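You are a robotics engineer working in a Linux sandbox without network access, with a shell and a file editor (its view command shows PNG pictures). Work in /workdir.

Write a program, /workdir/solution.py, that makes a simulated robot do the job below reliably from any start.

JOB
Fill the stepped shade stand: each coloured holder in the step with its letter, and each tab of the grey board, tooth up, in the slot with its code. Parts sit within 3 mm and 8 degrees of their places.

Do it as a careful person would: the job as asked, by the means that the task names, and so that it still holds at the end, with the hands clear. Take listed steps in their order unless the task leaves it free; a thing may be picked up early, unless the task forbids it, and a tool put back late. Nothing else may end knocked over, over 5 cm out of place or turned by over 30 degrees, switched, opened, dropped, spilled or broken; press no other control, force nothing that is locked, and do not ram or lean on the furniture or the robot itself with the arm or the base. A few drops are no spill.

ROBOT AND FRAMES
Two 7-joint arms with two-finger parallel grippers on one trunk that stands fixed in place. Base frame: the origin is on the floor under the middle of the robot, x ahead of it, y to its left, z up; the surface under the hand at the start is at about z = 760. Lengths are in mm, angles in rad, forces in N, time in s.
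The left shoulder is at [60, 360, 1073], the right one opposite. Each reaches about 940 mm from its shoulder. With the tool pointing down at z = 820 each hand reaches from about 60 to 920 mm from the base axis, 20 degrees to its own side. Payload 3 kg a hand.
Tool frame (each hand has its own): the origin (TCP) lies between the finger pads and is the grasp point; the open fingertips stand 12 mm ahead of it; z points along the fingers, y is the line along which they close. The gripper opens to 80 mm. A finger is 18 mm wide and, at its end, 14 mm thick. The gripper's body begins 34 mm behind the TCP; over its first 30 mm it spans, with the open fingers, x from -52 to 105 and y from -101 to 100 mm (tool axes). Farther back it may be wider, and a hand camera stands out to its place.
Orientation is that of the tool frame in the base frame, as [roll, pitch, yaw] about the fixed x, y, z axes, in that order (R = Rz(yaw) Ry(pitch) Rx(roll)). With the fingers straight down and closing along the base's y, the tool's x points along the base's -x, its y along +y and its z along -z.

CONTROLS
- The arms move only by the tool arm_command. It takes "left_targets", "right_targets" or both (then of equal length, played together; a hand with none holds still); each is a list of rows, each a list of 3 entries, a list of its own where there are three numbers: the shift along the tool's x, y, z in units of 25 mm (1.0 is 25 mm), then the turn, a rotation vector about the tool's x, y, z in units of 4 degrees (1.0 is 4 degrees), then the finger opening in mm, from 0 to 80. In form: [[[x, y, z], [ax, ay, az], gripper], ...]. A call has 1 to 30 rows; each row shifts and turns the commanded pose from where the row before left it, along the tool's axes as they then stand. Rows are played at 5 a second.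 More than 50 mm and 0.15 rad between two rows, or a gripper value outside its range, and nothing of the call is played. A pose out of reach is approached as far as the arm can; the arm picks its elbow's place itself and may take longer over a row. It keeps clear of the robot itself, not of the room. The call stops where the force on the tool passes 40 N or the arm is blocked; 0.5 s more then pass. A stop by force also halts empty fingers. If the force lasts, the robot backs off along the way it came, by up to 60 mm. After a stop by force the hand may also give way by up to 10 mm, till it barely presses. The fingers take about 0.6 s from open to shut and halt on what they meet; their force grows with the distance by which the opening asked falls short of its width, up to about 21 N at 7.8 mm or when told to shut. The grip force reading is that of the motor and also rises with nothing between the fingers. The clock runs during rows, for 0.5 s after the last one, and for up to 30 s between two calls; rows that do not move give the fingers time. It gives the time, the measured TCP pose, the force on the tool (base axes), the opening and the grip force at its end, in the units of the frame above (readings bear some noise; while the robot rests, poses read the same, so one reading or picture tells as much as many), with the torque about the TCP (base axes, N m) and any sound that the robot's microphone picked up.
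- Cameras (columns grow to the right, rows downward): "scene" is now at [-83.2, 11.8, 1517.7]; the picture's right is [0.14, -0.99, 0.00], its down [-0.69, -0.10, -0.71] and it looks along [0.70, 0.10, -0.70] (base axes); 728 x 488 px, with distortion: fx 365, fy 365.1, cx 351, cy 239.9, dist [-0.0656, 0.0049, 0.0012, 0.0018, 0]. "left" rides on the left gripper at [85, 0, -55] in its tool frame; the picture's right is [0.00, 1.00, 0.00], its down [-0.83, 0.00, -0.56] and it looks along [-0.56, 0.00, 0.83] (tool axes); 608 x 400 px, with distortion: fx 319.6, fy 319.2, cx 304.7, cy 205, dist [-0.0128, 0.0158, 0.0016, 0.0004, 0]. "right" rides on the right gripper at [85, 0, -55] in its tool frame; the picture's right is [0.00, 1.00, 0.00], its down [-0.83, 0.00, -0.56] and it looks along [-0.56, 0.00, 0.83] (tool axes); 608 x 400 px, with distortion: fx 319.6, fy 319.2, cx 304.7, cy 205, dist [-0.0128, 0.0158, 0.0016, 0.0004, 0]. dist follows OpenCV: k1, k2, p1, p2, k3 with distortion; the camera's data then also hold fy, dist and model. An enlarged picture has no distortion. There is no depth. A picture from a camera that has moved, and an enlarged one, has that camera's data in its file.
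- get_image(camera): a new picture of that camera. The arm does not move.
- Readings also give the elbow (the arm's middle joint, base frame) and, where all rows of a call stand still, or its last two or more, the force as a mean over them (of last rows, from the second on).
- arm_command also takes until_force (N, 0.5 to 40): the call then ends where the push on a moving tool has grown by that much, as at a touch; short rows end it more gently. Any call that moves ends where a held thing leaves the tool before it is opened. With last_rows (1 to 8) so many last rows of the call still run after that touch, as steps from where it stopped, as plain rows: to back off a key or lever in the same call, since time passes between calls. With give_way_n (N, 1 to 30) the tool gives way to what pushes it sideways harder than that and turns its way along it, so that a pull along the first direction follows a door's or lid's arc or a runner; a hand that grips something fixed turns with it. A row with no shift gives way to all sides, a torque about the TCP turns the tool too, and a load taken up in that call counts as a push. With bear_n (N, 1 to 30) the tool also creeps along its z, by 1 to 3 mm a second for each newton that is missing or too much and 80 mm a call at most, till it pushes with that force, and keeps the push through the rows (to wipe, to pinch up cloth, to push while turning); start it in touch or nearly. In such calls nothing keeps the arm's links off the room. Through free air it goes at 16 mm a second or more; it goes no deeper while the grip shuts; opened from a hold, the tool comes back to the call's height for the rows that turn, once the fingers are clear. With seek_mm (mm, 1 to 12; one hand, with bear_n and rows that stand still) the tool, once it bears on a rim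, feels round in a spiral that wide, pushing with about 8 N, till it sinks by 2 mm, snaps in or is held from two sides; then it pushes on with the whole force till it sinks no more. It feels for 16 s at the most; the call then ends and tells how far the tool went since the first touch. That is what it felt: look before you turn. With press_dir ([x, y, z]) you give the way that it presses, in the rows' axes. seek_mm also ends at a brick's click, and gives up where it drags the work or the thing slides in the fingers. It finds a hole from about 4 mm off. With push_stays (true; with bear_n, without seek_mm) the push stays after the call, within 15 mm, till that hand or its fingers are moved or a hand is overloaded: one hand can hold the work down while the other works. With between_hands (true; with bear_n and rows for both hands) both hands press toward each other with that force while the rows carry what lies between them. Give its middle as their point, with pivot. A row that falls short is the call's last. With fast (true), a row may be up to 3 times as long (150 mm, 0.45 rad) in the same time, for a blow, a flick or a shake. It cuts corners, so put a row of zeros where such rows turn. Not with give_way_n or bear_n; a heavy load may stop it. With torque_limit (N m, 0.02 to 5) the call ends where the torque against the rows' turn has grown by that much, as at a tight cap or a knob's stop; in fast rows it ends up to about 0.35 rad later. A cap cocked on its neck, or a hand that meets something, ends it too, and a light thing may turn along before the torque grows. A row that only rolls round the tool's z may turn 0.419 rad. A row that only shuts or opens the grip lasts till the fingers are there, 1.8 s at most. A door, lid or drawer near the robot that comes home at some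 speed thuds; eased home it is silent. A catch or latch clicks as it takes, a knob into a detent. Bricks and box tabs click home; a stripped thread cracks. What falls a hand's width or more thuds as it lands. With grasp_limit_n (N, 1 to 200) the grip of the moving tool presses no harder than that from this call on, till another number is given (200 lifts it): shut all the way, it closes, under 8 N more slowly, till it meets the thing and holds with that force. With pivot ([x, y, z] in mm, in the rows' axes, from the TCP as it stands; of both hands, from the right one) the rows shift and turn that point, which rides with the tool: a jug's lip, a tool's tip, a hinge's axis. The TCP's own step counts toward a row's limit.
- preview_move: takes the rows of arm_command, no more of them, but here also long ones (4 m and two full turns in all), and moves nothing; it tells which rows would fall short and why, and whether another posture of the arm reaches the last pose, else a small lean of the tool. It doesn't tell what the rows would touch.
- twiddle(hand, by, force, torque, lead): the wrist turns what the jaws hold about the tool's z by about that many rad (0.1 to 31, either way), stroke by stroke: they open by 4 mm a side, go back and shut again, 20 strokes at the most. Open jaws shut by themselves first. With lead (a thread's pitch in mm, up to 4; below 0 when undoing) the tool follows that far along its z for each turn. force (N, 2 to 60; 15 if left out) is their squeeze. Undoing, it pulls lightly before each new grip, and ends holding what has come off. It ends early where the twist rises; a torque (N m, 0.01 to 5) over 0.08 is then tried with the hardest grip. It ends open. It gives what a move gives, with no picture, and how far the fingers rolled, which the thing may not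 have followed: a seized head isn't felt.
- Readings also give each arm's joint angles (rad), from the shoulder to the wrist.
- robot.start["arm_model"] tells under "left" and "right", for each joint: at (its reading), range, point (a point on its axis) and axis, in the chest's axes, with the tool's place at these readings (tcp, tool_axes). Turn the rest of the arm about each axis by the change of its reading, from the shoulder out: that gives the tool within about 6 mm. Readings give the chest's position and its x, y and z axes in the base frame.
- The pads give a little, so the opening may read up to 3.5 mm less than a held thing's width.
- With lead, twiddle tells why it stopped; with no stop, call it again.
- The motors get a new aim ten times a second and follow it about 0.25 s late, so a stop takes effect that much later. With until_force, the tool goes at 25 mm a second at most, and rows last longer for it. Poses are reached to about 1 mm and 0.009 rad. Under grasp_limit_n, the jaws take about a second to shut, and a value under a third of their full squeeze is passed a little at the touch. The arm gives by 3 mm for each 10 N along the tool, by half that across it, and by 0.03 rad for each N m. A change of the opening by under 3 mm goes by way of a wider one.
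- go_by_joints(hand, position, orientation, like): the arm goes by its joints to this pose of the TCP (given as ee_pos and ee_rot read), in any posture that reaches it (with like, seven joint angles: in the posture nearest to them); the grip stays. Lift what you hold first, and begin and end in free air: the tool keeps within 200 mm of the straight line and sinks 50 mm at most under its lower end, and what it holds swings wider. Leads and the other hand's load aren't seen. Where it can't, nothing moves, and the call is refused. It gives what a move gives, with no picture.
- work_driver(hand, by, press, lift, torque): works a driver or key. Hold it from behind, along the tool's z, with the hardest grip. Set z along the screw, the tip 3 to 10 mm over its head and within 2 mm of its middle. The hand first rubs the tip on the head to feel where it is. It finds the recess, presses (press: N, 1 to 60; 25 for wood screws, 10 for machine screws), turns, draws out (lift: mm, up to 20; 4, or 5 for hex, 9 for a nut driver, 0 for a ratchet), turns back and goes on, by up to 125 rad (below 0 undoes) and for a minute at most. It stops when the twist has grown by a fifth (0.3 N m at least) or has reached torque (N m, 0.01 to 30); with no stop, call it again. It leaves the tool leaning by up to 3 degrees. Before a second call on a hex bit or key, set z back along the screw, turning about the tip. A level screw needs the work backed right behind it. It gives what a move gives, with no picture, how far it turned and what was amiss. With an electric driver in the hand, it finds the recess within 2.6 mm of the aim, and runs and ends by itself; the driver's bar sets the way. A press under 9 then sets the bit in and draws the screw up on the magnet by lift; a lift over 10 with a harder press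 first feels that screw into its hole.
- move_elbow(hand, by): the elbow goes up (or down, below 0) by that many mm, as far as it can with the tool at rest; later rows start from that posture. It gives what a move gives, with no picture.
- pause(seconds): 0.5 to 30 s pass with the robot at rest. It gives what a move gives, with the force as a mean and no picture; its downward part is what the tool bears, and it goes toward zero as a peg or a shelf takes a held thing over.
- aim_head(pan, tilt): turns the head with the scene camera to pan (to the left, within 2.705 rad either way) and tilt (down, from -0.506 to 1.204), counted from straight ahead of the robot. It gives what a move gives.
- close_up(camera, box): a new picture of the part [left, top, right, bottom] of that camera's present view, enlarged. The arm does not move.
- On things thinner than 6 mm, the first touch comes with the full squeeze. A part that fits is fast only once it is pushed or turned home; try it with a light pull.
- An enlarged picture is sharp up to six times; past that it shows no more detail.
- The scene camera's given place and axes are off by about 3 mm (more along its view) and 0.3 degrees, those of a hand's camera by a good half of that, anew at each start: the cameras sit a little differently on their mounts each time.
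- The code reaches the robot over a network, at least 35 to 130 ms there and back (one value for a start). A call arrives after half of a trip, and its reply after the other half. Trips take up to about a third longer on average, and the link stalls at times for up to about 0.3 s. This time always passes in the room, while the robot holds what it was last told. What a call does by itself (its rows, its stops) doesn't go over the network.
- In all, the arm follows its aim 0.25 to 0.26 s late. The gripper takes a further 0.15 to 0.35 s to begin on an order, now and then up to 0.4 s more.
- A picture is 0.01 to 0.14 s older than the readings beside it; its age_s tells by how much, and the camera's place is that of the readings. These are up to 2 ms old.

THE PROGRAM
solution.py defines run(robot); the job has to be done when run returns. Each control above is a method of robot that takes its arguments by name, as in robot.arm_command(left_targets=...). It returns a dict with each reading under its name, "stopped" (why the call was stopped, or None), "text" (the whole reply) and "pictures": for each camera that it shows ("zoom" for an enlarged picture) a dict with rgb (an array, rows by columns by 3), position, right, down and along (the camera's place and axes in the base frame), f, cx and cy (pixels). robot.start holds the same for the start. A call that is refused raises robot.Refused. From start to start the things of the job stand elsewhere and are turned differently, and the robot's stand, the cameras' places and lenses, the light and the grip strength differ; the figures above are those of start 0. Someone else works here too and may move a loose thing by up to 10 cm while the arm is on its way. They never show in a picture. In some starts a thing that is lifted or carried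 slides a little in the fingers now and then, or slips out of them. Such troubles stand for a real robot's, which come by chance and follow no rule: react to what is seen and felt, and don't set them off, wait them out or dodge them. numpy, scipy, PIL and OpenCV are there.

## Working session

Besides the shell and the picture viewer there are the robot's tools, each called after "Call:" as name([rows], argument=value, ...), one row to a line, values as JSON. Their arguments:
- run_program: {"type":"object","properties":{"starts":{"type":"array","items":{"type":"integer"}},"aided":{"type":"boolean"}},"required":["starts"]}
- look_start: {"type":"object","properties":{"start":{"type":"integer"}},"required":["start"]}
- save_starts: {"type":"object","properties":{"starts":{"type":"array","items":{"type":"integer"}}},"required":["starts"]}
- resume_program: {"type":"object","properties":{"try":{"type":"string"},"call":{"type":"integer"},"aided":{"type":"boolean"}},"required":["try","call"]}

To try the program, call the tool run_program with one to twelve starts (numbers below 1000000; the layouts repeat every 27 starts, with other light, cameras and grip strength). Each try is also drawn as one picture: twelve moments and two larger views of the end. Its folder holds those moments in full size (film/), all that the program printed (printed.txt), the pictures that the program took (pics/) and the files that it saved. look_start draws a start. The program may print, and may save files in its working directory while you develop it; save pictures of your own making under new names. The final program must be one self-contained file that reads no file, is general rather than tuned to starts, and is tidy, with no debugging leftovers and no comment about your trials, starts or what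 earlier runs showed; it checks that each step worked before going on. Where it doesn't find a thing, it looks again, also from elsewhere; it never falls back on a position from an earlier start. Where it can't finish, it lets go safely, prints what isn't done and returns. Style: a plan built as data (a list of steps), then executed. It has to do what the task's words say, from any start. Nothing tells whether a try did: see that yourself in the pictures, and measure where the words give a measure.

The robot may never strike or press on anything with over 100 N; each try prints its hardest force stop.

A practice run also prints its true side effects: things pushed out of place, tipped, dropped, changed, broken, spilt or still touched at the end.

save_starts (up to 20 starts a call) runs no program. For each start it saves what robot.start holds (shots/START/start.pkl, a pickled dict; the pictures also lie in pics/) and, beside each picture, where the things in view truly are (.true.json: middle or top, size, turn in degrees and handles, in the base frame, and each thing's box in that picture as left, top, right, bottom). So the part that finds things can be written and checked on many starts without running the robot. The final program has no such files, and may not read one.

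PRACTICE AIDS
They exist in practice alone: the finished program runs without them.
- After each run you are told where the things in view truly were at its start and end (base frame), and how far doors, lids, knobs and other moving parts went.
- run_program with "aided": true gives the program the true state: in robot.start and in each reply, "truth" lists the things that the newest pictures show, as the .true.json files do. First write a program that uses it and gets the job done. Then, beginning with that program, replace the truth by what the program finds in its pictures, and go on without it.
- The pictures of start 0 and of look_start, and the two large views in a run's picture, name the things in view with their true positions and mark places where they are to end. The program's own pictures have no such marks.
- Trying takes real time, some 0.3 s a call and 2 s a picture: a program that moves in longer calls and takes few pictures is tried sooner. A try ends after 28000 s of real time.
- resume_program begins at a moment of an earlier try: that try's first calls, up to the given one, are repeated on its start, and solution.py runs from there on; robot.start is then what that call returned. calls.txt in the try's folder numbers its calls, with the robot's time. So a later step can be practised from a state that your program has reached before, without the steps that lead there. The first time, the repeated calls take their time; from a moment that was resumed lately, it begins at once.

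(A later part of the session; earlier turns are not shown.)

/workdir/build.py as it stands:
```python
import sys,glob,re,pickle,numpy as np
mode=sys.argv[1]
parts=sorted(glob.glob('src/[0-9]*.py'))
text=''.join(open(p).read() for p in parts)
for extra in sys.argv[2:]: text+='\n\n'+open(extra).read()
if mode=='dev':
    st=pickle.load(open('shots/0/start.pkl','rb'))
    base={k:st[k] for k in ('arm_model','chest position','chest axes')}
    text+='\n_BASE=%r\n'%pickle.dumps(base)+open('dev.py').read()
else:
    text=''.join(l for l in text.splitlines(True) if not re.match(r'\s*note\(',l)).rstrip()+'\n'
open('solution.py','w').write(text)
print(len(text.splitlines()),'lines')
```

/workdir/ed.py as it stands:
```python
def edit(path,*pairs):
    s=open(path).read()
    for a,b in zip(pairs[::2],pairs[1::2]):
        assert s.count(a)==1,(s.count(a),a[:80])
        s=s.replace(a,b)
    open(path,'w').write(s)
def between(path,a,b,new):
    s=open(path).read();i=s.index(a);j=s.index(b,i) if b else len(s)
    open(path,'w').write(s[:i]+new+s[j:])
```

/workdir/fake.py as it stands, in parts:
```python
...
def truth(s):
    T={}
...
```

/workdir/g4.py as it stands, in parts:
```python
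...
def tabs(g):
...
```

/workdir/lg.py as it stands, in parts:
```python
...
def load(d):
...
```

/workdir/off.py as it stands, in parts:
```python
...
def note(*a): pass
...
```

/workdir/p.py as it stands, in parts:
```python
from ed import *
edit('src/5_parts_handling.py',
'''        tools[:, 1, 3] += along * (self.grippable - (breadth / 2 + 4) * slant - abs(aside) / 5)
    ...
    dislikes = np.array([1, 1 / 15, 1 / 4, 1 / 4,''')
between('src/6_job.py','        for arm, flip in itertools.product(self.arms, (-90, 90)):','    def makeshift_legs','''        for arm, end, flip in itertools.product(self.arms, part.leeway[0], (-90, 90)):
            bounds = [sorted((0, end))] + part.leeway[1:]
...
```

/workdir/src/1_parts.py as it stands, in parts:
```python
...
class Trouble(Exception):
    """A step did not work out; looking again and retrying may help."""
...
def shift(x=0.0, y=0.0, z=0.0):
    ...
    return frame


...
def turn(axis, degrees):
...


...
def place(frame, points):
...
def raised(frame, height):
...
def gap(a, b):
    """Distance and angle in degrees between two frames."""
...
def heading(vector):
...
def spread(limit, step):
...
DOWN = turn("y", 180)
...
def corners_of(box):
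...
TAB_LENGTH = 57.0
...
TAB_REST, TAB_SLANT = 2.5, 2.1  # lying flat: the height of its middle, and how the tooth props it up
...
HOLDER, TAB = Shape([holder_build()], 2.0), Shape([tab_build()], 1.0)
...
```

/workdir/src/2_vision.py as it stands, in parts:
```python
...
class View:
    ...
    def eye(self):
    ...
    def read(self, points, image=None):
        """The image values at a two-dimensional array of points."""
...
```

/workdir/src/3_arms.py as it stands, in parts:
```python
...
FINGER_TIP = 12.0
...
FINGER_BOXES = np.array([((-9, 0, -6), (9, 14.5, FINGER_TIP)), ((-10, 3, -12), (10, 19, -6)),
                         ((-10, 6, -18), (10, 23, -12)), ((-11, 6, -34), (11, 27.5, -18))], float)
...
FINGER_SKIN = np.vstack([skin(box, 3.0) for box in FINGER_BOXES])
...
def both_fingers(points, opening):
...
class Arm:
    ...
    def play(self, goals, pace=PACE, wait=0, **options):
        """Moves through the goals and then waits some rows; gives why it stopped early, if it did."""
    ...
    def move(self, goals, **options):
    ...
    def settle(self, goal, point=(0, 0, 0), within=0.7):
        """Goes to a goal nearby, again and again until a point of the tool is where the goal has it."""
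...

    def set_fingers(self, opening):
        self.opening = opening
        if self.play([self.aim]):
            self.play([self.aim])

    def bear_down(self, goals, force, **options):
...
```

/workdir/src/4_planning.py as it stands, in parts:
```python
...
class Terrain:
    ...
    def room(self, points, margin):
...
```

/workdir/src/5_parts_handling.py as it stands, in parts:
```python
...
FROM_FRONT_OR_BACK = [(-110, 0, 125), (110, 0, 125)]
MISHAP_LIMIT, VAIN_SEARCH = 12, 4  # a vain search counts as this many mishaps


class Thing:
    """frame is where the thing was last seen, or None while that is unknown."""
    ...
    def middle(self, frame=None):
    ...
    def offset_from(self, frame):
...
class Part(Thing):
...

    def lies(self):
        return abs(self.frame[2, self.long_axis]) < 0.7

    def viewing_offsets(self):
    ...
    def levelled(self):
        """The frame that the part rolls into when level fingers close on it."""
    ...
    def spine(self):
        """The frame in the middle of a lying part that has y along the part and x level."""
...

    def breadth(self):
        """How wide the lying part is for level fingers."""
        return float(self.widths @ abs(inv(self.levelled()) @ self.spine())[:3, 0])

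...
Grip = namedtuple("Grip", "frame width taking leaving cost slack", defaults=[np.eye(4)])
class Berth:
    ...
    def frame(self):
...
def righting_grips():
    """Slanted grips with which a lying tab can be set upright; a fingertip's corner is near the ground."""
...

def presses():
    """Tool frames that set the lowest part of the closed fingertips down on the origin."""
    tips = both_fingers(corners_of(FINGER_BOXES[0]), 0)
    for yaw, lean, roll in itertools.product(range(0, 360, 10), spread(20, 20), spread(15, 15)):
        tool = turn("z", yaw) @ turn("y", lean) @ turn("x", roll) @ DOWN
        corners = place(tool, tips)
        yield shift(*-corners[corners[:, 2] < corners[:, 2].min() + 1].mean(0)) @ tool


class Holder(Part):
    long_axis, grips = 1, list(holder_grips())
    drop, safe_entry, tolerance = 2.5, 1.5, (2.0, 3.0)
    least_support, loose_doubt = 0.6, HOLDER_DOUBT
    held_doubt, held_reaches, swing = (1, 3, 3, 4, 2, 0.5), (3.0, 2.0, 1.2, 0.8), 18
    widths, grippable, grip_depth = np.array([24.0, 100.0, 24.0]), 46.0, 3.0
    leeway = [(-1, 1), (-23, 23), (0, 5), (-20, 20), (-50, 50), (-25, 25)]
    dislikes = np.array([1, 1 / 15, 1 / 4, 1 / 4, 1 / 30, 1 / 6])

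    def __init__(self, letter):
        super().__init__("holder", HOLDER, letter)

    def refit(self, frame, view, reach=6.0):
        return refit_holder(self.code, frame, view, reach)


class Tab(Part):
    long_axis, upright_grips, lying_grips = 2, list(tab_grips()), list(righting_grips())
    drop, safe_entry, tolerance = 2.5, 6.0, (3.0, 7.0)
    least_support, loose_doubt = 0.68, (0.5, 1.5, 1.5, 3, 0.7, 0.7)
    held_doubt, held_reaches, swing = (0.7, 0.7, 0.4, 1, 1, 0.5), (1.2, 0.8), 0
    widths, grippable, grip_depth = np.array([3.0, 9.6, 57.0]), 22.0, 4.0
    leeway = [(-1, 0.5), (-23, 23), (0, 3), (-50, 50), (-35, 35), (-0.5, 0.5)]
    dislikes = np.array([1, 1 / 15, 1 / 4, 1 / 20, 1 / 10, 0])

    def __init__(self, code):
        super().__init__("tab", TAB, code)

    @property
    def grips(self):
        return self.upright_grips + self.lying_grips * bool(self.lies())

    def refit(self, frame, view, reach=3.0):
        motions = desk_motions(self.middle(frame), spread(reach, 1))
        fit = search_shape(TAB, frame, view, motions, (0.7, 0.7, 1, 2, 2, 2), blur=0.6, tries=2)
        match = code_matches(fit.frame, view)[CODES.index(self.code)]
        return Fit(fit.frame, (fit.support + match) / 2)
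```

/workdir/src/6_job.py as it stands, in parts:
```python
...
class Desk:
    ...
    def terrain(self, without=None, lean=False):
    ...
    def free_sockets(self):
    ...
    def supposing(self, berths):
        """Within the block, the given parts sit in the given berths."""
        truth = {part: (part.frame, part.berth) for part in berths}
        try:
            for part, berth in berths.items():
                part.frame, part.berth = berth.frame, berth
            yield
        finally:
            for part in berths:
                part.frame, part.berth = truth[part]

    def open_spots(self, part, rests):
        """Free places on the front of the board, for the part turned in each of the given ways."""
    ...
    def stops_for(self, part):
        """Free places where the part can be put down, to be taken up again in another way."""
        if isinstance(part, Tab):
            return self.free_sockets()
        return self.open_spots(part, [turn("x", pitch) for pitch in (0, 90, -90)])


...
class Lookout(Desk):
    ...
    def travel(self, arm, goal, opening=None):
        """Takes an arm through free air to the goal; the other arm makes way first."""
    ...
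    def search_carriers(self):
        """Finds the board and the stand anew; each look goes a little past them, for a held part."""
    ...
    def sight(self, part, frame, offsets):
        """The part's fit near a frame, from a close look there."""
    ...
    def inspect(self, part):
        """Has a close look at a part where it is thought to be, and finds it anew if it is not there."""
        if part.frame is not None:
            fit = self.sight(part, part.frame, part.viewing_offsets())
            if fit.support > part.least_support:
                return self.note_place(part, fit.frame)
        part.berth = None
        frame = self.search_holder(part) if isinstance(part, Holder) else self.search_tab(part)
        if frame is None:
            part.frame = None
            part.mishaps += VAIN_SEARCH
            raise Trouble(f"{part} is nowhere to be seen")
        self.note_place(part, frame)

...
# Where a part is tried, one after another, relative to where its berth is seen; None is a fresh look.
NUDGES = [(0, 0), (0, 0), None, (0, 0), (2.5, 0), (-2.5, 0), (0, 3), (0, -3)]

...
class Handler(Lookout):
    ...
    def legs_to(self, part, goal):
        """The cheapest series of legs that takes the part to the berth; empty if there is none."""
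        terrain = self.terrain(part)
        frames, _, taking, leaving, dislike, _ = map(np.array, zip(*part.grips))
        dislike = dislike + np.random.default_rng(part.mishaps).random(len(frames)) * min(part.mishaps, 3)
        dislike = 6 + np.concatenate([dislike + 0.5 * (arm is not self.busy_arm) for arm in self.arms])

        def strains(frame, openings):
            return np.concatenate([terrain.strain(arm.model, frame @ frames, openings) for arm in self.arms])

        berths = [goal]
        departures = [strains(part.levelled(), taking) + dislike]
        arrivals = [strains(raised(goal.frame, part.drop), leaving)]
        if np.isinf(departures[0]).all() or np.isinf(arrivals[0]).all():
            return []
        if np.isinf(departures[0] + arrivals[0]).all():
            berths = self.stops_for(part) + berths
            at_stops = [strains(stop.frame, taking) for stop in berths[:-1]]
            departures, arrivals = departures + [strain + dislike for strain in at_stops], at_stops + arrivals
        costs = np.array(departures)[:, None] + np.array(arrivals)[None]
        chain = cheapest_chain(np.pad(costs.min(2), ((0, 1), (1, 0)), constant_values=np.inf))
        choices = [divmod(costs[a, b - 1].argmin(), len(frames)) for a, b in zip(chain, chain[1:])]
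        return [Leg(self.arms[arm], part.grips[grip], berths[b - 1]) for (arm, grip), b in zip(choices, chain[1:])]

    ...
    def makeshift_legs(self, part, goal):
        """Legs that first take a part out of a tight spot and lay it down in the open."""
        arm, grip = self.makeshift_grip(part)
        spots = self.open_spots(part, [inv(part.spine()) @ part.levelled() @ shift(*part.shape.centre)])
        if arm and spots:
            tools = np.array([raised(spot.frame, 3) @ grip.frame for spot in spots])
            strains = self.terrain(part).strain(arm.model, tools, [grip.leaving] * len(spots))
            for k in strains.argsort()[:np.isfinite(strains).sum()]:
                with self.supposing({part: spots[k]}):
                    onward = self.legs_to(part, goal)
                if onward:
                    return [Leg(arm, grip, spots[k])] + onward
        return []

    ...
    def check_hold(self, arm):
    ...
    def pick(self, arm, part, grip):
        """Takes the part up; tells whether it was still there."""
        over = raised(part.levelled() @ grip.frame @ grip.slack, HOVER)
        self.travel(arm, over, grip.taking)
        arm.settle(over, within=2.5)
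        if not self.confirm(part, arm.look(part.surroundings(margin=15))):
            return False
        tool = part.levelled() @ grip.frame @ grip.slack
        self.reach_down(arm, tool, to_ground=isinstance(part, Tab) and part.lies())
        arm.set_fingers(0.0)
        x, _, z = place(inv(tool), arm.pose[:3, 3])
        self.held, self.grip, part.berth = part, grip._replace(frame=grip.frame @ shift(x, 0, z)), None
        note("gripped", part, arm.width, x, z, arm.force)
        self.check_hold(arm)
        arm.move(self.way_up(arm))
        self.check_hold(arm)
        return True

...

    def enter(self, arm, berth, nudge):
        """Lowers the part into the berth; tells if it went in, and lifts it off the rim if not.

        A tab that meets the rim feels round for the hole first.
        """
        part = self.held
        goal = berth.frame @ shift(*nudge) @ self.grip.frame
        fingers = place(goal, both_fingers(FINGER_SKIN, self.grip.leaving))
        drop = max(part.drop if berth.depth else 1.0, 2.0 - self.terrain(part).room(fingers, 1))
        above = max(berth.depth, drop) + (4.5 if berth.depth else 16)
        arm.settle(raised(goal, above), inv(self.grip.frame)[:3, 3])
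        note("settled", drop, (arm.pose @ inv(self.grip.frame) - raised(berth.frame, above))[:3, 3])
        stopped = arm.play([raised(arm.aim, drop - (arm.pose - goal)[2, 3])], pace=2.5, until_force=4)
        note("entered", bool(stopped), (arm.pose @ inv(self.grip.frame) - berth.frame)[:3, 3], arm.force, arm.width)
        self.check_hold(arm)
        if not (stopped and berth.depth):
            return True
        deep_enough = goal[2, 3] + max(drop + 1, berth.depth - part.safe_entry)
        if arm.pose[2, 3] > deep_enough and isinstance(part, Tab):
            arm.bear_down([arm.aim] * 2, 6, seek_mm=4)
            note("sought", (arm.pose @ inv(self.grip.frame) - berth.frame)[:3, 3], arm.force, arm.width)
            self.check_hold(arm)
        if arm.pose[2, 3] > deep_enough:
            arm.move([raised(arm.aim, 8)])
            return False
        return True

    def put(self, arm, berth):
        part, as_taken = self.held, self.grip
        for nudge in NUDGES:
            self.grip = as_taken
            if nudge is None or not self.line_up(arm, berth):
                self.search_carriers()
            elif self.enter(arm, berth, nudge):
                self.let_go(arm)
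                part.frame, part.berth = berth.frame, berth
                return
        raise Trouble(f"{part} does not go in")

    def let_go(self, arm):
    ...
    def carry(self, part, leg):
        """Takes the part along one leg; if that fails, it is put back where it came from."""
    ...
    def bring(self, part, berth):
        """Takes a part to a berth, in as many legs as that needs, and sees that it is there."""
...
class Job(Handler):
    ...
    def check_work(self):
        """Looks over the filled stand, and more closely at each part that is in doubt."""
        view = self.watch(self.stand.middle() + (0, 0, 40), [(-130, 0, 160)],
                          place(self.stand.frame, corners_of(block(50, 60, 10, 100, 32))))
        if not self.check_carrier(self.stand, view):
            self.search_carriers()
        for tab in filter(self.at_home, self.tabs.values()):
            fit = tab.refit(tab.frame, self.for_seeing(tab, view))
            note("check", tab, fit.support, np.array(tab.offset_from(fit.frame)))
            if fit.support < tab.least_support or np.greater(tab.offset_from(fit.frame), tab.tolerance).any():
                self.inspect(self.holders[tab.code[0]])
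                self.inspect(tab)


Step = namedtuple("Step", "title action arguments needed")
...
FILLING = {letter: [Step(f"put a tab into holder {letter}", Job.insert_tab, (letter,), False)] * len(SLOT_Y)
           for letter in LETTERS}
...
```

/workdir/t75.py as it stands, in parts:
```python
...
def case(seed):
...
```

View /workdir/v/a.png

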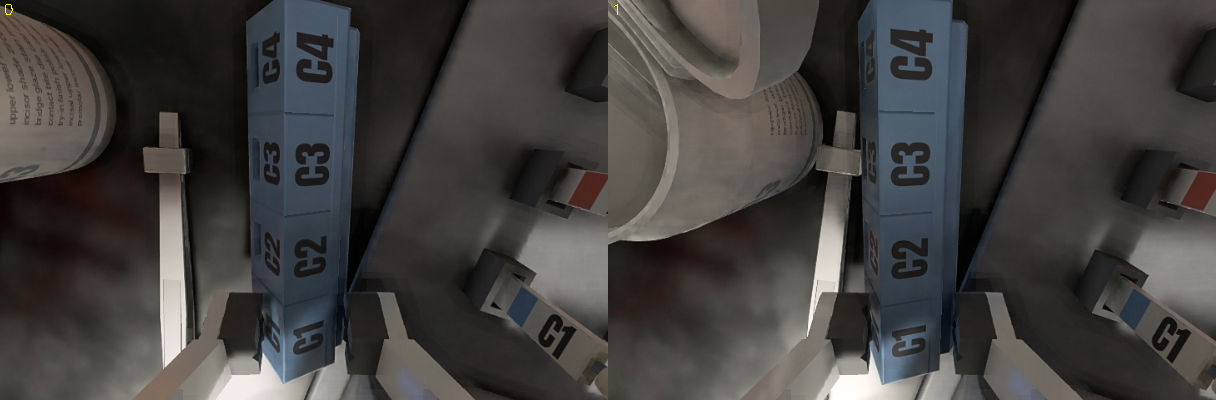

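```bash
cd /workdir && grep -n "def resting_tab" -A22 src/2_vision.py; cat exp/e6.py; grep -n "\.drop\|drop," src/*.py; python3 - <<'E'
from ed import *
edit('src/3_arms.py','''    def set_fingers(self, opening):
        self.opening = opening
        if self.play([self.aim]):
            self.play([self.aim])
''','''    def set_fingers(self, opening, **options):
        self.opening = opening
        if self.play([self.aim], **options):
            self.play([self.aim])

    def shut_slowly(self):
        """Draws a part straight between the fingers without flinging it round, then grips it firmly."""
        for _ in range(8):
            width = self.width
            self.set_fingers(0.0, grasp_limit_n=2)
            if self.width > width - 1:
                break
        self.set_fingers(0.0, grasp_limit_n=200)
''')
edit('src/5_parts_handling.py','''    def lies(self):
''','''    def agrees_with(self, fit):
        return fit.support > self.least_support and np.less(self.offset_from(fit.frame), self.tolerance).all()

    def lies(self):
''','''def presses():''','''def end_grips():
    """Grips on a lying tab from its foot to its tooth, for where the hand has no room across it."""
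    for side, flip, lean in itertools.product((90, -90), (0, 180), spread(30, 15)):
        rise = FINGER_TIP * np.cos(np.radians(lean)) + 9 * abs(np.sin(np.radians(lean))) - 1.0
        flat = shift(*TAB.centre) @ turn("y", side - np.sign(side) * TAB_SLANT) @ turn("z", 90)
        tool = shift(8 * np.sin(np.radians(lean)), 0, rise) @ turn("y", lean) @ turn("z", flip) @ DOWN
        yield Grip(flat @ tool, TAB_LENGTH, TAB_LENGTH + 10, TAB_LENGTH + 7, 3 + abs(lean) / 10)


def presses():''',
'list(righting_grips())','[*righting_grips(), *end_grips()]',
'''    drop, safe_entry, tolerance = 2.5, 1.5, (2.0, 3.0)''','''    lowest, safe_entry, tolerance = DROP, 1.5, (2.0, 3.0)''',
'''    drop, safe_entry, tolerance = 2.5, 6.0, (3.0, 7.0)''','''    lowest, safe_entry, tolerance = -PAST_FLOOR, 6.0, (3.0, 7.0)''',
'''MISHAP_LIMIT, VAIN_SEARCH = 12, 4  # a vain search counts as this many mishaps
''','''MISHAP_LIMIT, VAIN_SEARCH = 12, 4  # a vain search counts as this many mishaps
DROP = 2.5  # a part may be let go this far over the floor of its berth
PAST_FLOOR = 5.0  # a hand that aims this far past the floor is sure to feel it
''')
p='src/6_job.py'
edit(p,'truth = {part','actual = {part','= truth[part]','= actual[part]',
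'''            return self.free_sockets()
''','''            return self.free_sockets() + self.open_spots(part, [part.attitude()] * bool(part.lies()))
''',
'''[inv(part.spine()) @ part.levelled() @ shift(*part.shape.centre)]''','''[part.attitude()]''',
'''            fit = self.sight(part, part.frame, part.viewing_offsets())
            if fit.support > part.least_support:
                return self.note_place''','''            fit = self.sight(part, part.frame, part.viewing_offsets())
            if part.berth and part.berth.depth and not part.agrees_with(fit):
                self.search_carriers()
                fit = self.sight(part, part.frame, part.viewing_offsets())
            if fit.support > part.least_support:
                return self.note_place''',
'''NUDGES = [(0, 0), (0, 0), None, (0, 0), (2.5, 0), (-2.5, 0), (0, 3), (0, -3)]''',
'''NUDGES = [(0, 0), (0, 0), (0, 0), (-1, 0), (1, 0), (0, 1.5), (0, -1.5),
          None, (0, 0), (0, 3), (0, -3), (-2, 0), (2, 0)]''',
'raised(goal.frame, part.drop)','raised(goal.frame, DROP)',
'''        arm.set_fingers(0.0)
        x, _, z''','''        if any(gap(np.eye(4), grip.slack)):
            arm.shut_slowly()
        else:
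            arm.set_fingers(0.0)
        x, _, z''',
'''            if fit.support < tab.least_support or np.greater(tab.offset_from(fit.frame), tab.tolerance).any():''',
'''            if not tab.agrees_with(fit):''')
between(p,'    def enter(self','    def put(self','''    def enter(self, arm, berth, nudge):
        """Lowers the part into the berth; tells if it went in, and lifts it off the rim if not.

        Where the fingers have room for that, a tab has to meet the floor of its berth.
        """
        part = self.held
        goal = berth.frame @ shift(*nudge) @ self.grip.frame
        fingers = place(goal, both_fingers(FINGER_SKIN, self.grip.leaving))
        lowest = max(part.lowest if berth.depth else 1.0, 2.0 - self.terrain(part).room(fingers, 1))
        above = raised(goal, max(berth.depth, lowest) + (4.5 if berth.depth else 16))
        arm.settle(above, inv(self.grip.frame)[:3, 3])
        note("settled", float(lowest), ((arm.pose - above) @ inv(self.grip.frame))[:3, 3] + (*nudge, 0))
        stopped = arm.play([raised(arm.aim, lowest - (arm.pose - goal)[2, 3])], pace=2.5, until_force=4)
        note("entered", bool(stopped), (arm.pose @ inv(self.grip.frame) - berth.frame)[:3, 3], arm.force, arm.width)
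        self.check_hold(arm)
        if not stopped and lowest <= -PAST_FLOOR:
            arm.move([above], pace=5)
            raise Trouble(f"{part} has missed its place")
        if stopped and berth.depth and (arm.pose - goal)[2, 3] > max(lowest + 1, berth.depth - part.safe_entry):
            arm.move([raised(arm.aim, 8)])
            return False
        return True

''')
edit('src/5_parts_handling.py','''    def breadth(self):''','''    def attitude(self):
        """How the lying part is turned about its middle when it is laid down level."""
        return inv(self.spine()) @ self.levelled() @ shift(*self.shape.centre)

    def breadth(self):''')
E
cat > t83.py <<'E'
from off import *
for f in (turn('y',90-TAB_SLANT),turn('y',90-TAB_SLANT)@turn('z',180)):
  f=shift(z=TAB_REST)@f@shift(*-TAB.centre)
  for g in end_grips():
    t=f@g.frame
    if t[2,2]<0:
        P=place(t,both_fingers(corners_of(FINGER_BOXES[0]),57));print(t[:3,3],t[:3,2],t[:3,1],P[:,2].min().round(2),place(inv(t),place(f,TAB.centre)))
E
python3 t83.py | head -12; cat exp/t75a.txt
```

```text
562:def resting_tab(frame, grounds):
563-    """A tab's frame with its front up, or else to the left or the robot (front and back look alike).
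564-
565-    A tab that nearly lies flat on one of the grounds is taken to do so exactly.
566-    """
567-    frame = max((frame, frame @ turn("z", 180)), key=lambda f: 0.5 * f[2, 1] - f[2, 0] + 0.3 * f[0, 0])
568-    x, y, z = place(frame, TAB.centre)
569-    for ground in grounds:
570-        if frame[2, 0] < -0.97 and abs(frame[2, 2]) < 0.14 and abs(ground + TAB_REST - z) < 2.5:
571-            return (shift(x, y, ground + TAB_REST) @ turn("z", heading(frame[:, 2])) @ turn("y", 90 - TAB_SLANT)
572-                    @ shift(*-TAB.centre))
573-    return frame
574-
575-
576-# ---------------------------------------------------------------------------- mapping the clutter
577-
578-BASELINE = 30.0
579-LOWEST, TALLEST = 44.0, 280.0
580-NEAR_ENOUGH, FARTHEST = 480.0, 620.0
581-MISMATCH_UNIT = 20000
582-
583-
584-def texture(view):
_rng = np.random.default_rng()
_put = Handler.put
_drops = [0]
def _drop_put(self, arm, berth):
    part = self.held
    if not isinstance(part, Tab) or part.mishaps or _rng.random() < 0.6 or _drops[0] > 3 or any(p.berth is None for p in self.tabs.values() if p is not part):
        return _put(self, arm, berth)
    _drops[0] += 1
    goal = raised(berth.frame @ self.grip.frame, berth.depth + 12)
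    carried = np.vstack([both_fingers(FINGER_SKIN, 3), place(inv(self.grip.frame), part.shape.skin)])
    frames, _ = self.terrain(part).route(arm.model, [arm.aim, goal], carried)
    arm.move(frames[:_rng.integers(1, len(frames) + 1)], wait=1)
    note("DROP", part, (arm.pose @ inv(self.grip.frame))[:3, 3])
    arm.set_fingers(20.0)
    arm.set_fingers(0.0)
    raise Trouble("dropped on purpose")
Handler.put = _drop_put
src/5_parts_handling.py:151:    drop, safe_entry, tolerance = 2.5, 1.5, (2.0, 3.0)
src/5_parts_handling.py:167:    drop, safe_entry, tolerance = 2.5, 6.0, (3.0, 7.0)
src/6_job.py:353:        arrivals = [strains(raised(goal.frame, part.drop), leaving)]
src/6_job.py:558:        drop = max(part.drop if berth.depth else 1.0, 2.0 - self.terrain(part).room(fingers, 1))
src/6_job.py:561:        note("settled", drop, (arm.pose @ inv(self.grip.frame) - raised(berth.frame, above))[:3, 3])
[ 0.   -4.   16.39] [ 0.    0.5  -0.87] [-1.  0.  0.] 1.5 [ 3.48  0.   14.03]
[ 0.   -2.07 15.42] [ 0.    0.26 -0.97] [-1.  0.  0.] 1.5 [ 1.34  0.   13.02]
[ 0.   0.  13.5] [ 0.  0. -1.] [-1.  0.  0.] 1.5 [ 0.  0. 11.]
[ 0.    2.07 15.42] [-0.   -0.26 -0.97] [-1.  0.  0.] 1.5 [-1.34 -0.   13.02]
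[ 0.    4.   16.39] [-0.   -0.5  -0.87] [-1.  0.  0.] 1.5 [-3.48 -0.   14.03]
[ 0.   -4.   16.39] [ 0.    0.5  -0.87] [ 1. -0. -0.] 1.5 [-3.48  0.   14.03]
[ 0.   -2.07 15.42] [ 0.    0.26 -0.97] [ 1. -0. -0.] 1.5 [-1.34  0.   13.02]
[ 0.   0.  13.5] [ 0. -0. -1.] [ 1. -0. -0.] 1.5 [ 0. -0. 11.]
[ 0.    2.07 15.42] [-0.   -0.26 -0.97] [ 1. -0.  0.] 1.5 [ 1.34 -0.   13.02]
[ 0.    4.   16.39] [-0.   -0.5  -0.87] [ 1. -0.  0.] 1.5 [ 3.48 -0.   14.03]
[ 0.    4.   16.39] [-0.   -0.5  -0.87] [ 1. -0. -0.] 1.5 [ 3.48  0.   14.03]
[ 0.    2.07 15.42] [-0.   -0.26 -0.97] [ 1. -0. -0.] 1.5 [ 1.34  0.   13.02]
0 layout 22 C1 10 [120. -10.  -4.] 116 FAIL [] 144
1 layout 12 C2 10 [ 46. -79.   2.] -177 FAIL [] 523
2 layout 22 C1 8 [  43. -102.    2.] -139 ok ['rm', 'R+45'] 100
3 layout 21 B2 5 [97. 87.  2.] 107 ok ['lm', 'R+45'] 52
4 layout 19 B4 7 [-35. 146.   2.] -35 ok ['rm', 'L+60', 'r'] 102
5 layout 18 B2 4 [28. 91.  2.] 0 ok ['drag', 'L+79m', 'R+45'] 383
6 layout 12 C3 8 [98. 21.  2.] 90 FAIL ['C4:r+22'] 453
7 layout 25 C4 10 [ 39. 105.   2.] -61 ok ['rm', 'R+60', 'l'] 48
8 layout 19 A4 0 [-44. -81.   2.] 119 ok ['L+81m', 'L+60'] 41
9 layout 11 C2 11 [ -16. -137.    2.] 116 ok ['lm', 'R+60', 'l'] 51
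```

```bash
cd /workdir && python3 - <<'E'
from ed import *
edit('src/5_parts_handling.py','''        tool = shift(8 * np.sin(np.radians(lean)), 0, rise) @ turn''','''        tool = shift(z=rise) @ turn''')
E
cat > t84.py <<'E'
exec(open('t75.py').read().split("if __name__=='__main__':\n  for seed")[0])
for seed in range(*map(int,sys.argv[1:3])):
    s,j,t,order,k=case(seed);t0=time.time();where=place(inv(j.board.frame),t.middle()).round(),round(heading(t.frame[:,2]))
    legs=j.legs_to(t,j.homes[t])
    print(seed,'layout',s,t.code,k,*where,[(l.arm.side[0],l.grip.width,l.berth.depth) for l in legs],round(time.time()-t0),flush=True)
E
(timeout 560 python3 t84.py 0 20 > /tmp/a.txt 2>&1 &  timeout 560 python3 t84.py 20 40 > /tmp/b.txt 2>&1; wait); cat /tmp/a.txt /tmp/b.txt
```

```text
0 layout 22 C1 10 [120. -10.  -4.] 116 [] 0
1 layout 12 C2 10 [ 46. -79.   2.] -177 [] 0
2 layout 22 C1 8 [  43. -102.    2.] -139 [] 0
3 layout 21 B2 5 [97. 87.  2.] 107 [] 0
4 layout 19 B4 7 [-35. 146.   2.] -35 [('l', 9.6, 0.0), ('l', 9.6, 12.0), ('r', 3.0, 14.0)] 1
5 layout 18 B2 4 [28. 91.  2.] 0 [] 0
6 layout 12 C3 8 [98. 21.  2.] 90 [] 0
7 layout 25 C4 10 [ 39. 105.   2.] -61 [] 0
8 layout 19 A4 0 [-44. -81.   2.] 119 [] 0
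9 layout 11 C2 11 [ -16. -137.    2.] 116 [] 0
10 layout 20 A3 1 [-33. -20.   2.] -92 [] 0
11 layout 3 B1 6 [-35. -97.   2.] 85 [] 0
12 layout 16 B2 5 [43. 83.  2.] -172 [] 0
13 layout 24 C4 11 [ 87. 143.   2.] -144 [('l', 9.6, 0.0), ('l', 9.6, 12.0), ('l', 3.0, 14.0)] 1
14 layout 4 B2 6 [ 23. 102.   2.] 101 [] 0
15 layout 25 C3 11 [-55. 121.   2.] 62 [('l', 9.6, 12.0), ('l', 3.0, 14.0)] 1
16 layout 14 C4 10 [ 86. 121.   2.] -95 [] 0
17 layout 20 B1 4 [-53. -94.   2.] -1 [('r', 9.6, 0.0), ('l', 9.6, 14.0)] 1
18 layout 24 B1 6 [ 21. -99.   2.] -46 [] 0
19 layout 15 A4 3 [  94. -134.    2.] 165 [] 0
20 layout 24 B1 4 [ -16. -185.    2.] 162 [('r', 9.6, 14.0)] 0
21 layout 8 C1 11 [  82. -130.    2.] 75 [] 0
22 layout 20 A3 1 [ 23. -79.   2.] 9 [] 0
23 layout 0 B1 7 [ 14. -79.   2.] 5 [] 0
24 layout 10 B1 4 [ -19. -166.    2.] 63 [] 0
25 layout 13 B4 7 [ 23. 200.   2.] -165 [('l', 57.0, 0.0), ('r', 9.6, 12.0), ('l', 3.0, 14.0)] 1
26 layout 23 B2 5 [-17. 105.   2.] 92 [] 0
27 layout 0 C1 8 [ 65. -80.   2.] 7 [] 0
28 layout 17 B1 4 [  15. -240.   -4.] 80 [] 0
29 layout 25 C3 11 [115. 117.  -4.] 97 [] 0
30 layout 2 A3 2 [ -41. -111.    2.] 120 [('l', 57.0, 0.0), ('l', 9.6, 12.0), ('r', 3.0, 14.0)] 1
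31 layout 14 C1 8 [137.  48.  -4.] -54 [] 0
32 layout 23 B1 4 [ -27. -129.    2.] -34 [] 0
33 layout 23 B4 4 [ 14. 158.   2.] 170 [] 0
34 layout 1 C4 10 [ 87. -87.   2.] -20 [] 0
35 layout 2 B2 6 [ 45. 101.   2.] -69 [] 0
36 layout 10 B4 5 [19. 96.  2.] -132 [] 0
37 layout 4 C3 9 [129.  20.  -4.] -76 [] 0
38 layout 6 A4 1 [ 56. -90.   2.] 174 [] 0
39 layout 26 C3 9 [133. -34.  -4.] 123 [] 0
```

```bash
cd /workdir && ls runs/*/notes.txt | sed 's/_start.*//' | uniq -c | tr '\n' ' '; echo; grep -E "TROUBLE tab|DROP" runs/0{1[3-9],2}*/notes.txt | cut -c1-170 | sed 's/runs.//;s/.notes.txt//' | head -70
```

```text
      1 runs/009       1 runs/010       8 runs/011       4 runs/012       4 runs/013       4 runs/014       4 runs/015       1 runs/016       4 runs/017       4 runs/018      12 runs/019       8 runs/020       6 runs/021       8 runs/022       8 runs/023       8 runs/026 
015_start105:[153 t305.6] TROUBLE tab A4 the right arm stopped: stopped in row 8 (right hand): the held thing left the tool; the commanded pose is now the 
015_start105:[192 t379.0] TROUBLE tab A3 tab A3 is not properly between the fingers
015_start105:[202 t400.8] TROUBLE tab A3 tab A3 is not properly between the fingers
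015_start105:[211 t421.2] TROUBLE tab A3 tab A3 is not properly between the fingers
018_start36:[191 t468.5] DROP tab A1 [648.84, 102.74, 835.09]
018_start36:[194 t475.4] DROPVIEW tab A1
018_start36:[196 t479.9] DROPVIEW tab A1
018_start36:[199 t488.4] DROPVIEW tab A1
018_start36:[202 t496.0] DROPVIEW tab A1
018_start36:[204 t501.1] DROPVIEW tab A1
018_start36:[212 t515.6] DROP tab A3 [637.06, -51.86, 853.96]
018_start36:[214 t519.1] DROPVIEW tab A3
018_start36:[216 t523.1] DROPVIEW tab A3
018_start36:[218 t527.8] DROPVIEW tab A3
018_start36:[221 t534.4] DROPVIEW tab A3
018_start36:[223 t539.7] DROPVIEW tab A3
018_start36:[300 t753.9] DROP tab B4 [645.56, 136.45, 834.81]
018_start36:[302 t760.4] DROPVIEW tab B4
018_start36:[304 t765.3] DROPVIEW tab B4
018_start36:[307 t774.9] DROPVIEW tab B4
018_start36:[310 t782.7] DROPVIEW tab B4
018_start36:[312 t787.8] DROPVIEW tab B4
018_start36:[322 t812.7] DROP tab B2 [677.24, -25.13, 870.53]
018_start36:[324 t817.2] DROPVIEW tab B2
018_start36:[326 t823.5] DROPVIEW tab B2
018_start36:[329 t829.9] DROPVIEW tab B2
018_start36:[331 t835.5] DROPVIEW tab B2
018_start36:[334 t840.4] DROPVIEW tab B2
018_start36:[409 t940.1] TROUBLE tab B3 tab B3 does not go in
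018_start36:[442 t986.0] DROP tab B3 [694.01, 19.88, 866.15]
018_start36:[444 t989.3] DROPVIEW tab B3
018_start36:[446 t994.5] DROPVIEW tab B3
018_start36:[448 t998.6] DROPVIEW tab B3
018_start36:[450 t1005.2] DROPVIEW tab B3
018_start36:[454 t1015.7] DROPVIEW tab B3
018_start44:[177 t448.9] DROP tab A4 [785.77, -4.96, 833.67]
018_start44:[179 t455.0] DROPVIEW tab A4
018_start44:[181 t461.3] DROPVIEW tab A4
018_start44:[184 t470.8] DROPVIEW tab A4
018_start44:[187 t478.2] DROPVIEW tab A4
018_start44:[189 t482.7] DROPVIEW tab A4
018_start44:[214 t532.4] DROP tab A2 [779.13, 217.68, 846.0]
018_start44:[216 t535.3] DROPVIEW tab A2
018_start44:[218 t538.8] DROPVIEW tab A2
018_start44:[220 t542.8] DROPVIEW tab A2
018_start44:[222 t549.0] DROPVIEW tab A2
018_start44:[225 t558.3] DROPVIEW tab A2
018_start44:[268 t632.2] DROP tab B3 [799.76, -0.27, 826.06]
018_start44:[270 t635.8] DROPVIEW tab B3
018_start44:[272 t642.7] DROPVIEW tab B3
018_start44:[275 t652.6] DROPVIEW tab B3
018_start44:[278 t660.0] DROPVIEW tab B3
018_start44:[280 t664.6] DROPVIEW tab B3
018_start44:[292 t693.6] DROP tab B1 [778.28, 148.9, 824.81]
018_start44:[294 t697.6] DROPVIEW tab B1
018_start44:[296 t703.0] DROPVIEW tab B1
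018_start44:[299 t708.4] DROPVIEW tab B1
018_start44:[301 t714.1] DROPVIEW tab B1
018_start44:[303 t717.8] DROPVIEW tab B1
018_start44:[308 t731.0] TROUBLE tab B2 tab B2 is not properly between the fingers
018_start44:[350 t804.0] DROP tab C1 [817.66, 149.42, 839.03]
018_start44:[352 t806.7] DROPVIEW tab C1
018_start44:[354 t811.6] DROPVIEW tab C1
018_start44:[356 t816.5] DROPVIEW tab C1
018_start44:[358 t821.1] DROPVIEW tab C1
018_start44:[360 t824.9] DROPVIEW tab C1
018_start44:[369 t841.8] DROP tab C2 [764.24, -3.35, 827.57]
018_start44:[371 t845.9] DROPVIEW tab C2
018_start44:[373 t852.3] DROPVIEW tab C2
018_start44:[375 t857.5] DROPVIEW tab C2
```

```bash
cd /workdir && grep -E "left the tool" runs/0{1[1-9],2}*/notes.txt | grep TROUBLE | cut -c1-110 | sed 's/runs.//;s/.notes.txt//' | head -40; grep -E "TROUBLE tab" runs/0{19,2}*/notes.txt | cut -c1-130 | sed 's/runs.//;s/.notes.txt//' | head -30; grep -h "left the tool" runs/027*/printed.txt
```

```text
015_start105:[153 t305.6] TROUBLE tab A4 the right arm stopped: stopped in row 8 (right hand): 
019_start136:[174 t395.8] TROUBLE holder C the right arm stopped: stopped in row 3 (right hand)
019_start136:[185 t422.2] TROUBLE holder C the right arm stopped: stopped in row 5 (right hand)
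020_start169:[159 t396.9] TROUBLE holder C the left arm stopped: stopped in row 9 (left hand): 
020_start169:[175 t461.7] TROUBLE holder C the left arm stopped: stopped in row 5 (left hand): 
020_start180:[134 t285.1] TROUBLE holder B the right arm stopped: stopped in row 7 (right hand)
020_start198:[118 t325.3] TROUBLE holder A the right arm stopped: stopped in row 13 (right hand
023_start284:[106 t277.6] TROUBLE holder A the left arm stopped: stopped in row 8 (left hand): 
026_start341:[109 t232.2] TROUBLE holder A the left arm stopped: stopped in row 7 (left hand): 
021_start216:[197 t412.0] TROUBLE tab A3 dropped on purpose
021_start216:[212 t441.8] TROUBLE tab B3 dropped on purpose
021_start216:[243 t491.1] TROUBLE tab B1 dropped on purpose
021_start217:[180 t432.9] TROUBLE tab A4 dropped on purpose
021_start217:[343 t913.5] TROUBLE tab B2 something is in the way of the fingers
021_start229:[211 t411.1] TROUBLE tab C1 dropped on purpose
021_start229:[227 t441.5] TROUBLE tab B3 dropped on purpose
021_start229:[344 t776.2] TROUBLE tab B3 tab B3 is not properly between the fingers
021_start229:[400 t880.2] TROUBLE tab C4 dropped on purpose
021_start252:[302 t745.7] TROUBLE tab B3 something is in the way of the fingers
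021_start252:[337 t794.8] TROUBLE tab B1 dropped on purpose
022_start282:[291 t573.2] TROUBLE tab C1 tab C1 is not properly between the fingers
022_start289:[172 t340.8] TROUBLE tab A4 something is in the way of the fingers
022_start289:[245 t471.6] TROUBLE tab B3 the left arm stopped: the arm fell short
026_start341:[261 t594.1] TROUBLE tab C1 tab C1 is not properly between the fingers
```

```bash
cd /workdir && grep -B9 -A9 "TROUBLE tab C1" runs/022_start282/notes.txt runs/026_start341/notes.txt | cut -d- -f2- | cut -c1-170; echo; grep -h "gripped tab" runs/02[0236]*/notes.txt | awk '{w=$6; if (w<6) print $5, w}' | sort | awk '{n[$1]++; s[$1]+=$2; if(!($1 in mx)||$2>mx[$1])mx[$1]=$2; if(!($1 in mn)||$2<mn[$1])mn[$1]=$2} END{for(k in n) print k,n[k],s[k]/n[k],mn[k],mx[k]}' | sort
```

```text
[280 t545.3] entered False [0.03, 0.3, 2.56] [-0.8, 0.9, -0.1] 2.0
[282 t547.9] watch left [728.89, -78.1, 826.01] 0.5 [709.11, -88.35, 906.2] -11.36 11.63
[284 t552.2] inspect tab B4 0.87 [0.7, 0.32, 0.21] [-0.1, 2.82, 0.66]
[284 t552.2] STEP put a tab into holder C
[284 t552.2] leg tab C1 right [0.0, 0.0, 46.0] [-0.26, 0.0, -0.97] 9.6 [8.0, -176.0, 0.0]
[284 t552.2] detour [230.0, 0.0]
[287 t565.8] carrier the board 0.83 [-0.03, 0.54, 0.0] -0.0
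[289 t569.7] gripped tab C1 8.6 -0.29 0.45 [-0.3, -0.8, 0.0]
[289 t569.7] way up 0 0 0 0
runs/022_start282/notes.txt:[291 t573.2] TROUBLE tab C1 tab C1 is not properly between the fingers
[293 t575.8] watch right [697.29, -215.87, 818.41] 0.46 [677.51, -205.7, 898.6] 11.39 11.6
[295 t578.8] inspect tab C1 0.29 [2.88, 0.93, -0.78] [0.84, -0.03, 1.41]
[295 t578.8] watch right [698.21, -215.98, 794.75] 0.46 [678.43, -205.8, 874.95] 11.39 11.6
[297 t581.2] inspect tab C1 -0.16 [-2.17, 0.06, 1.44] [-0.41, 3.43, -0.8]
[297 t581.2] watch right [697.19, -215.83, 780.0] 0.41 [698.47, -188.0, 882.29] 44.01 25.48
[299 t584.8] label tab C1 0.94 [697.19, -215.83, 780.0]
[303 t587.8] tab found 2 0.74 [668.89, -211.77, 769.31] [-0.93, -0.26, 0.25]
[303 t587.8] leg tab C1 right [-12.29, 0.0, 40.89] [0.5, 0.0, -0.87] 9.6 [6.1, 37.5, 10.0]
[305 t597.9] hover tab C1 0.86 [-0.24, -0.76, 0.04] [0.42, 1.18, 0.33]
-
[254 t581.4] inspect tab A3 0.94 [-1.14, -1.05, 0.63] [-0.1, -0.05, 0.24]
[254 t581.4] STEP seat holder A
[254 t581.4] STEP seat holder B
[254 t581.4] STEP seat holder C
[254 t581.4] STEP free the tabs that would be boxed in
[254 t581.4] leg tab C1 left [0.0, 0.0, 46.0] [0.13, 0.0, -0.99] 9.6 [8.0, 142.0, 0.0]
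[257 t587.6] carrier the board 0.79 [-0.34, 0.03, 0.02] -0.0
[260 t592.5] gripped tab C1 8.2 0.13 0.18 [-0.5, 0.6, -0.8]
[260 t592.5] way up 0 0 0 0
runs/026_start341/notes.txt:[261 t594.1] TROUBLE tab C1 tab C1 is not properly between the fingers
[263 t596.6] watch left [799.38, 1.7, 840.59] 0.53 [780.64, 1.79, 921.68] -0.03 7.16
[265 t599.0] inspect tab C1 -0.1 [-2.55, -3.12, 1.05] [0.02, 2.2, -2.67]
[265 t599.0] watch left [799.7, 2.16, 794.99] 0.53 [780.96, 2.25, 876.08] -0.03 7.16
[267 t601.6] inspect tab C1 0.79 [-1.64, 0.06, 0.11] [0.12, -1.34, 1.06]
[267 t601.6] leg tab C1 left [0.0, 0.0, 46.0] [0.13, 0.0, -0.99] 9.6 [8.0, 142.0, 0.0]
[269 t604.0] carrier the board 0.79 [-0.26, 0.03, 0.02] -0.0
[272 t608.9] gripped tab C1 8.7 -0.47 -0.12 [-0.1, 0.9, 0.1]
[272 t608.9] way up 0 0 0 0
[275 t613.4] held tab C1 8.6 0.85 [-0.04, -0.08, -1.0] [-0.43, -0.2, -0.03]

A1 32 2.30625 2.0 2.6
A2 32 2.37187 1.9 2.8
A3 32 2.40313 2.0 2.9
B1 30 2.27333 1.8 3.0
B2 30 2.39333 2.0 2.7
B3 5 2.3 2.2 2.5
B4 32 2.30937 2.0 2.7
C1 23 2.33043 2.0 2.7
C2 30 2.37667 1.9 2.9
C3 30 2.43333 2.1 3.5
C4 32 2.36562 1.9 2.8
```

```bash
cd /workdir && grep -h "leg tab" runs/0{19,2}*/notes.txt | grep " 9.6 " | awk '{print $7,$8,$9,$10,$11,$12}' | sort | uniq -c | sort -rn | head -20; python3 - <<'E'
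import lg
for d,a,b in (('026_start341',256,264),('022_start282',287,294)):
    L=lg.load('runs/'+d)
    for i in range(a,b):
        n,kw,r=L[i];s='left' if '341' in d else 'right'
        print(d,i,n,{k:len(v) if isinstance(v,list) else v for k,v in kw.items()},r.get(s+'_ee_pos'),r.get(s+'_gripper_width'),r.get(s+'_grip_force'),r.get(s+'_force'),r.get('stopped'))
E
python3 lg.py runs/026_start341 3 0.8 256:276
```

```text
     64 [0.0, 0.0, 46.0] [0.13, 0.0, -0.99]
     23 [0.0, 0.0, 46.0] [0.0, 0.0, -1.0]
     22 [0.0, 0.0, 40.0] [0.13, 0.0, -0.99]
     13 [0.0, 0.0, 46.0] [0.26, 0.0, -0.97]
      9 [0.0, 0.0, 46.0] [-0.26, 0.0, -0.97]
      9 [0.0, 0.0, 40.0] [0.38, 0.0, -0.92]
      9 [0.0, 0.0, 40.0] [0.0, 0.0, -1.0]
      7 [0.0, 0.0, 40.0] [-0.26, 0.0, -0.97]
      4 [0.0, 0.0, 40.0] [0.26, 0.0, -0.97]
      3 [0.0, 0.0, 46.0] [0.5, 0.0, -0.87]
      1 [0.0, 0.0, 46.0] [0.38, 0.0, -0.92]
      1 [-13.46, 0.0, 28.13] [0.86, -0.0, 0.52]
      1 [-13.39, 0.0, 33.21] [0.87, 0.0, -0.5]
      1 [-12.29, 0.0, 40.89] [0.5, 0.0, -0.87]
026_start341 256 arm_command {'left_targets': 2} [800.3, 3.1, 857.8] 17.7 0.0 [-0.5, -0.3, -0.6] None
026_start341 257 close_up {'camera': 'left', 'box': 4} None None None None None
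026_start341 258 arm_command {'left_targets': 10, 'until_force': 5} [799.7, 3.5, 810.2] 17.7 0.0 [-1.1, -0.4, 0.4] None
026_start341 259 arm_command {'left_targets': 2} [799.6, 2.4, 812.3] 17.7 0.1 [0.0, -0.3, 0.3] None
026_start341 260 arm_command {'left_targets': 1} [799.6, 2.5, 812.3] 8.2 31.8 [-0.5, 0.6, -0.8] None
026_start341 261 arm_command {'left_targets': 5} [799.3, 1.6, 857.9] 0.0 23.0 [0.0, 0.2, -1.5] None
026_start341 262 arm_command {'left_targets': 1} [800.2, 1.4, 859.0] 16.0 0.0 [0.4, 0.4, 0.3] None
026_start341 263 arm_command {'left_targets': 4} [801.0, 2.9, 902.5] 16.0 0.0 [-0.2, -1.1, 0.3] None
022_start282 287 close_up {'camera': 'right', 'box': 4} None None None None None
022_start282 288 arm_command {'right_targets': 9, 'until_force': 5} [750.6, -148.2, 811.9] 17.2 0.1 [0.8, 0.0, 0.1] None
022_start282 289 arm_command {'right_targets': 1} [750.4, -148.2, 811.8] 8.6 43.0 [-0.3, -0.8, 0.0] None
022_start282 290 arm_command {'right_targets': 5} [750.4, -148.2, 856.7] 8.6 43.5 [-0.6, 0.2, 0.4] None
022_start282 291 arm_command {'right_targets': 6} [697.5, -215.9, 835.4] 0.2 32.0 [-0.2, -0.3, 0.0] None
022_start282 292 arm_command {'right_targets': 1} [697.6, -216.0, 835.4] 15.9 0.1 [-0.3, -0.1, -0.8] None
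022_start282 293 arm_command {'right_targets': 4} [697.7, -215.7, 880.4] 15.9 0.0 [-0.7, 0.1, -0.3] None
```

View /workdir/v/a.png

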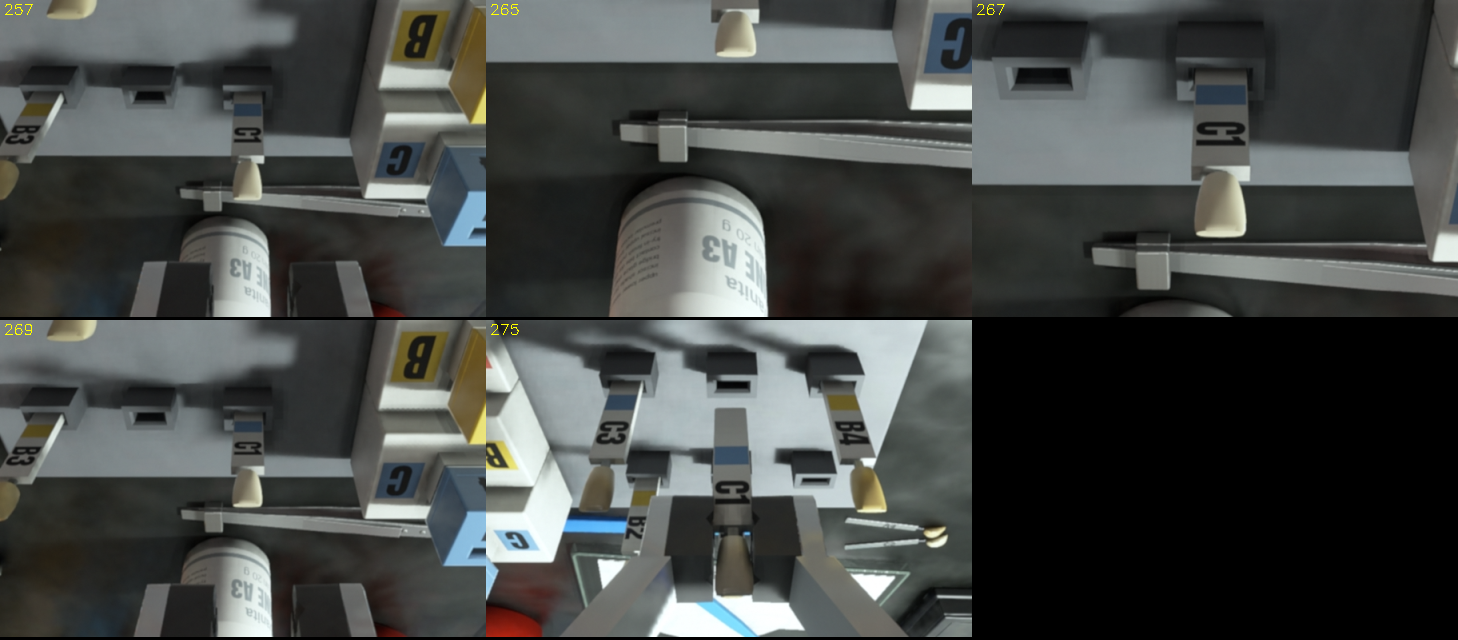

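```bash
cd /workdir && cat > exp/e10.py <<'E'
def _end_test(self, code):
    tab = self.tabs[code]
    leg = self.legs_to(tab, self.homes[tab])[0]
    self.pick(leg.arm, tab, leg.grip)
    self.travel(leg.arm, self.board.frame @ shift(-60, 25, 3) @ turn("z", 90) @ turn("y", -20) @ leg.grip.frame)
    leg.arm.set_fingers(70.0)
    self.let_go(leg.arm)
    self.inspect(tab)
    every = list(end_grips())
    for cost in (3, 4.5, 6, 3):
        tab.lying_grips, tab.upright_grips = [g for g in every if g.cost == cost], []
        try:
            spots = [s for s in self.open_spots(tab, [tab.attitude()]) if gap(s.frame, tab.frame)[1] > 30]
            for spot in spots:
                legs = self.legs_to(tab, spot)
                if len(legs) == 1:
                    note("ENDTEST", cost)
                    self.carry(tab, legs[0])
                    break
            else:
                note("ENDTEST none", cost)
        finally:
            del tab.lying_grips, tab.upright_grips
    self.bring(tab, self.homes[tab])
PLAN = PLAN[:11] + [Step("end test", _end_test, ("A1",), False)] + FILLING["A"] + PLAN[-1:]
ATTEMPTS = 1
E
python3 build.py dev exp/e10.py
```

```text
2414 lines
```

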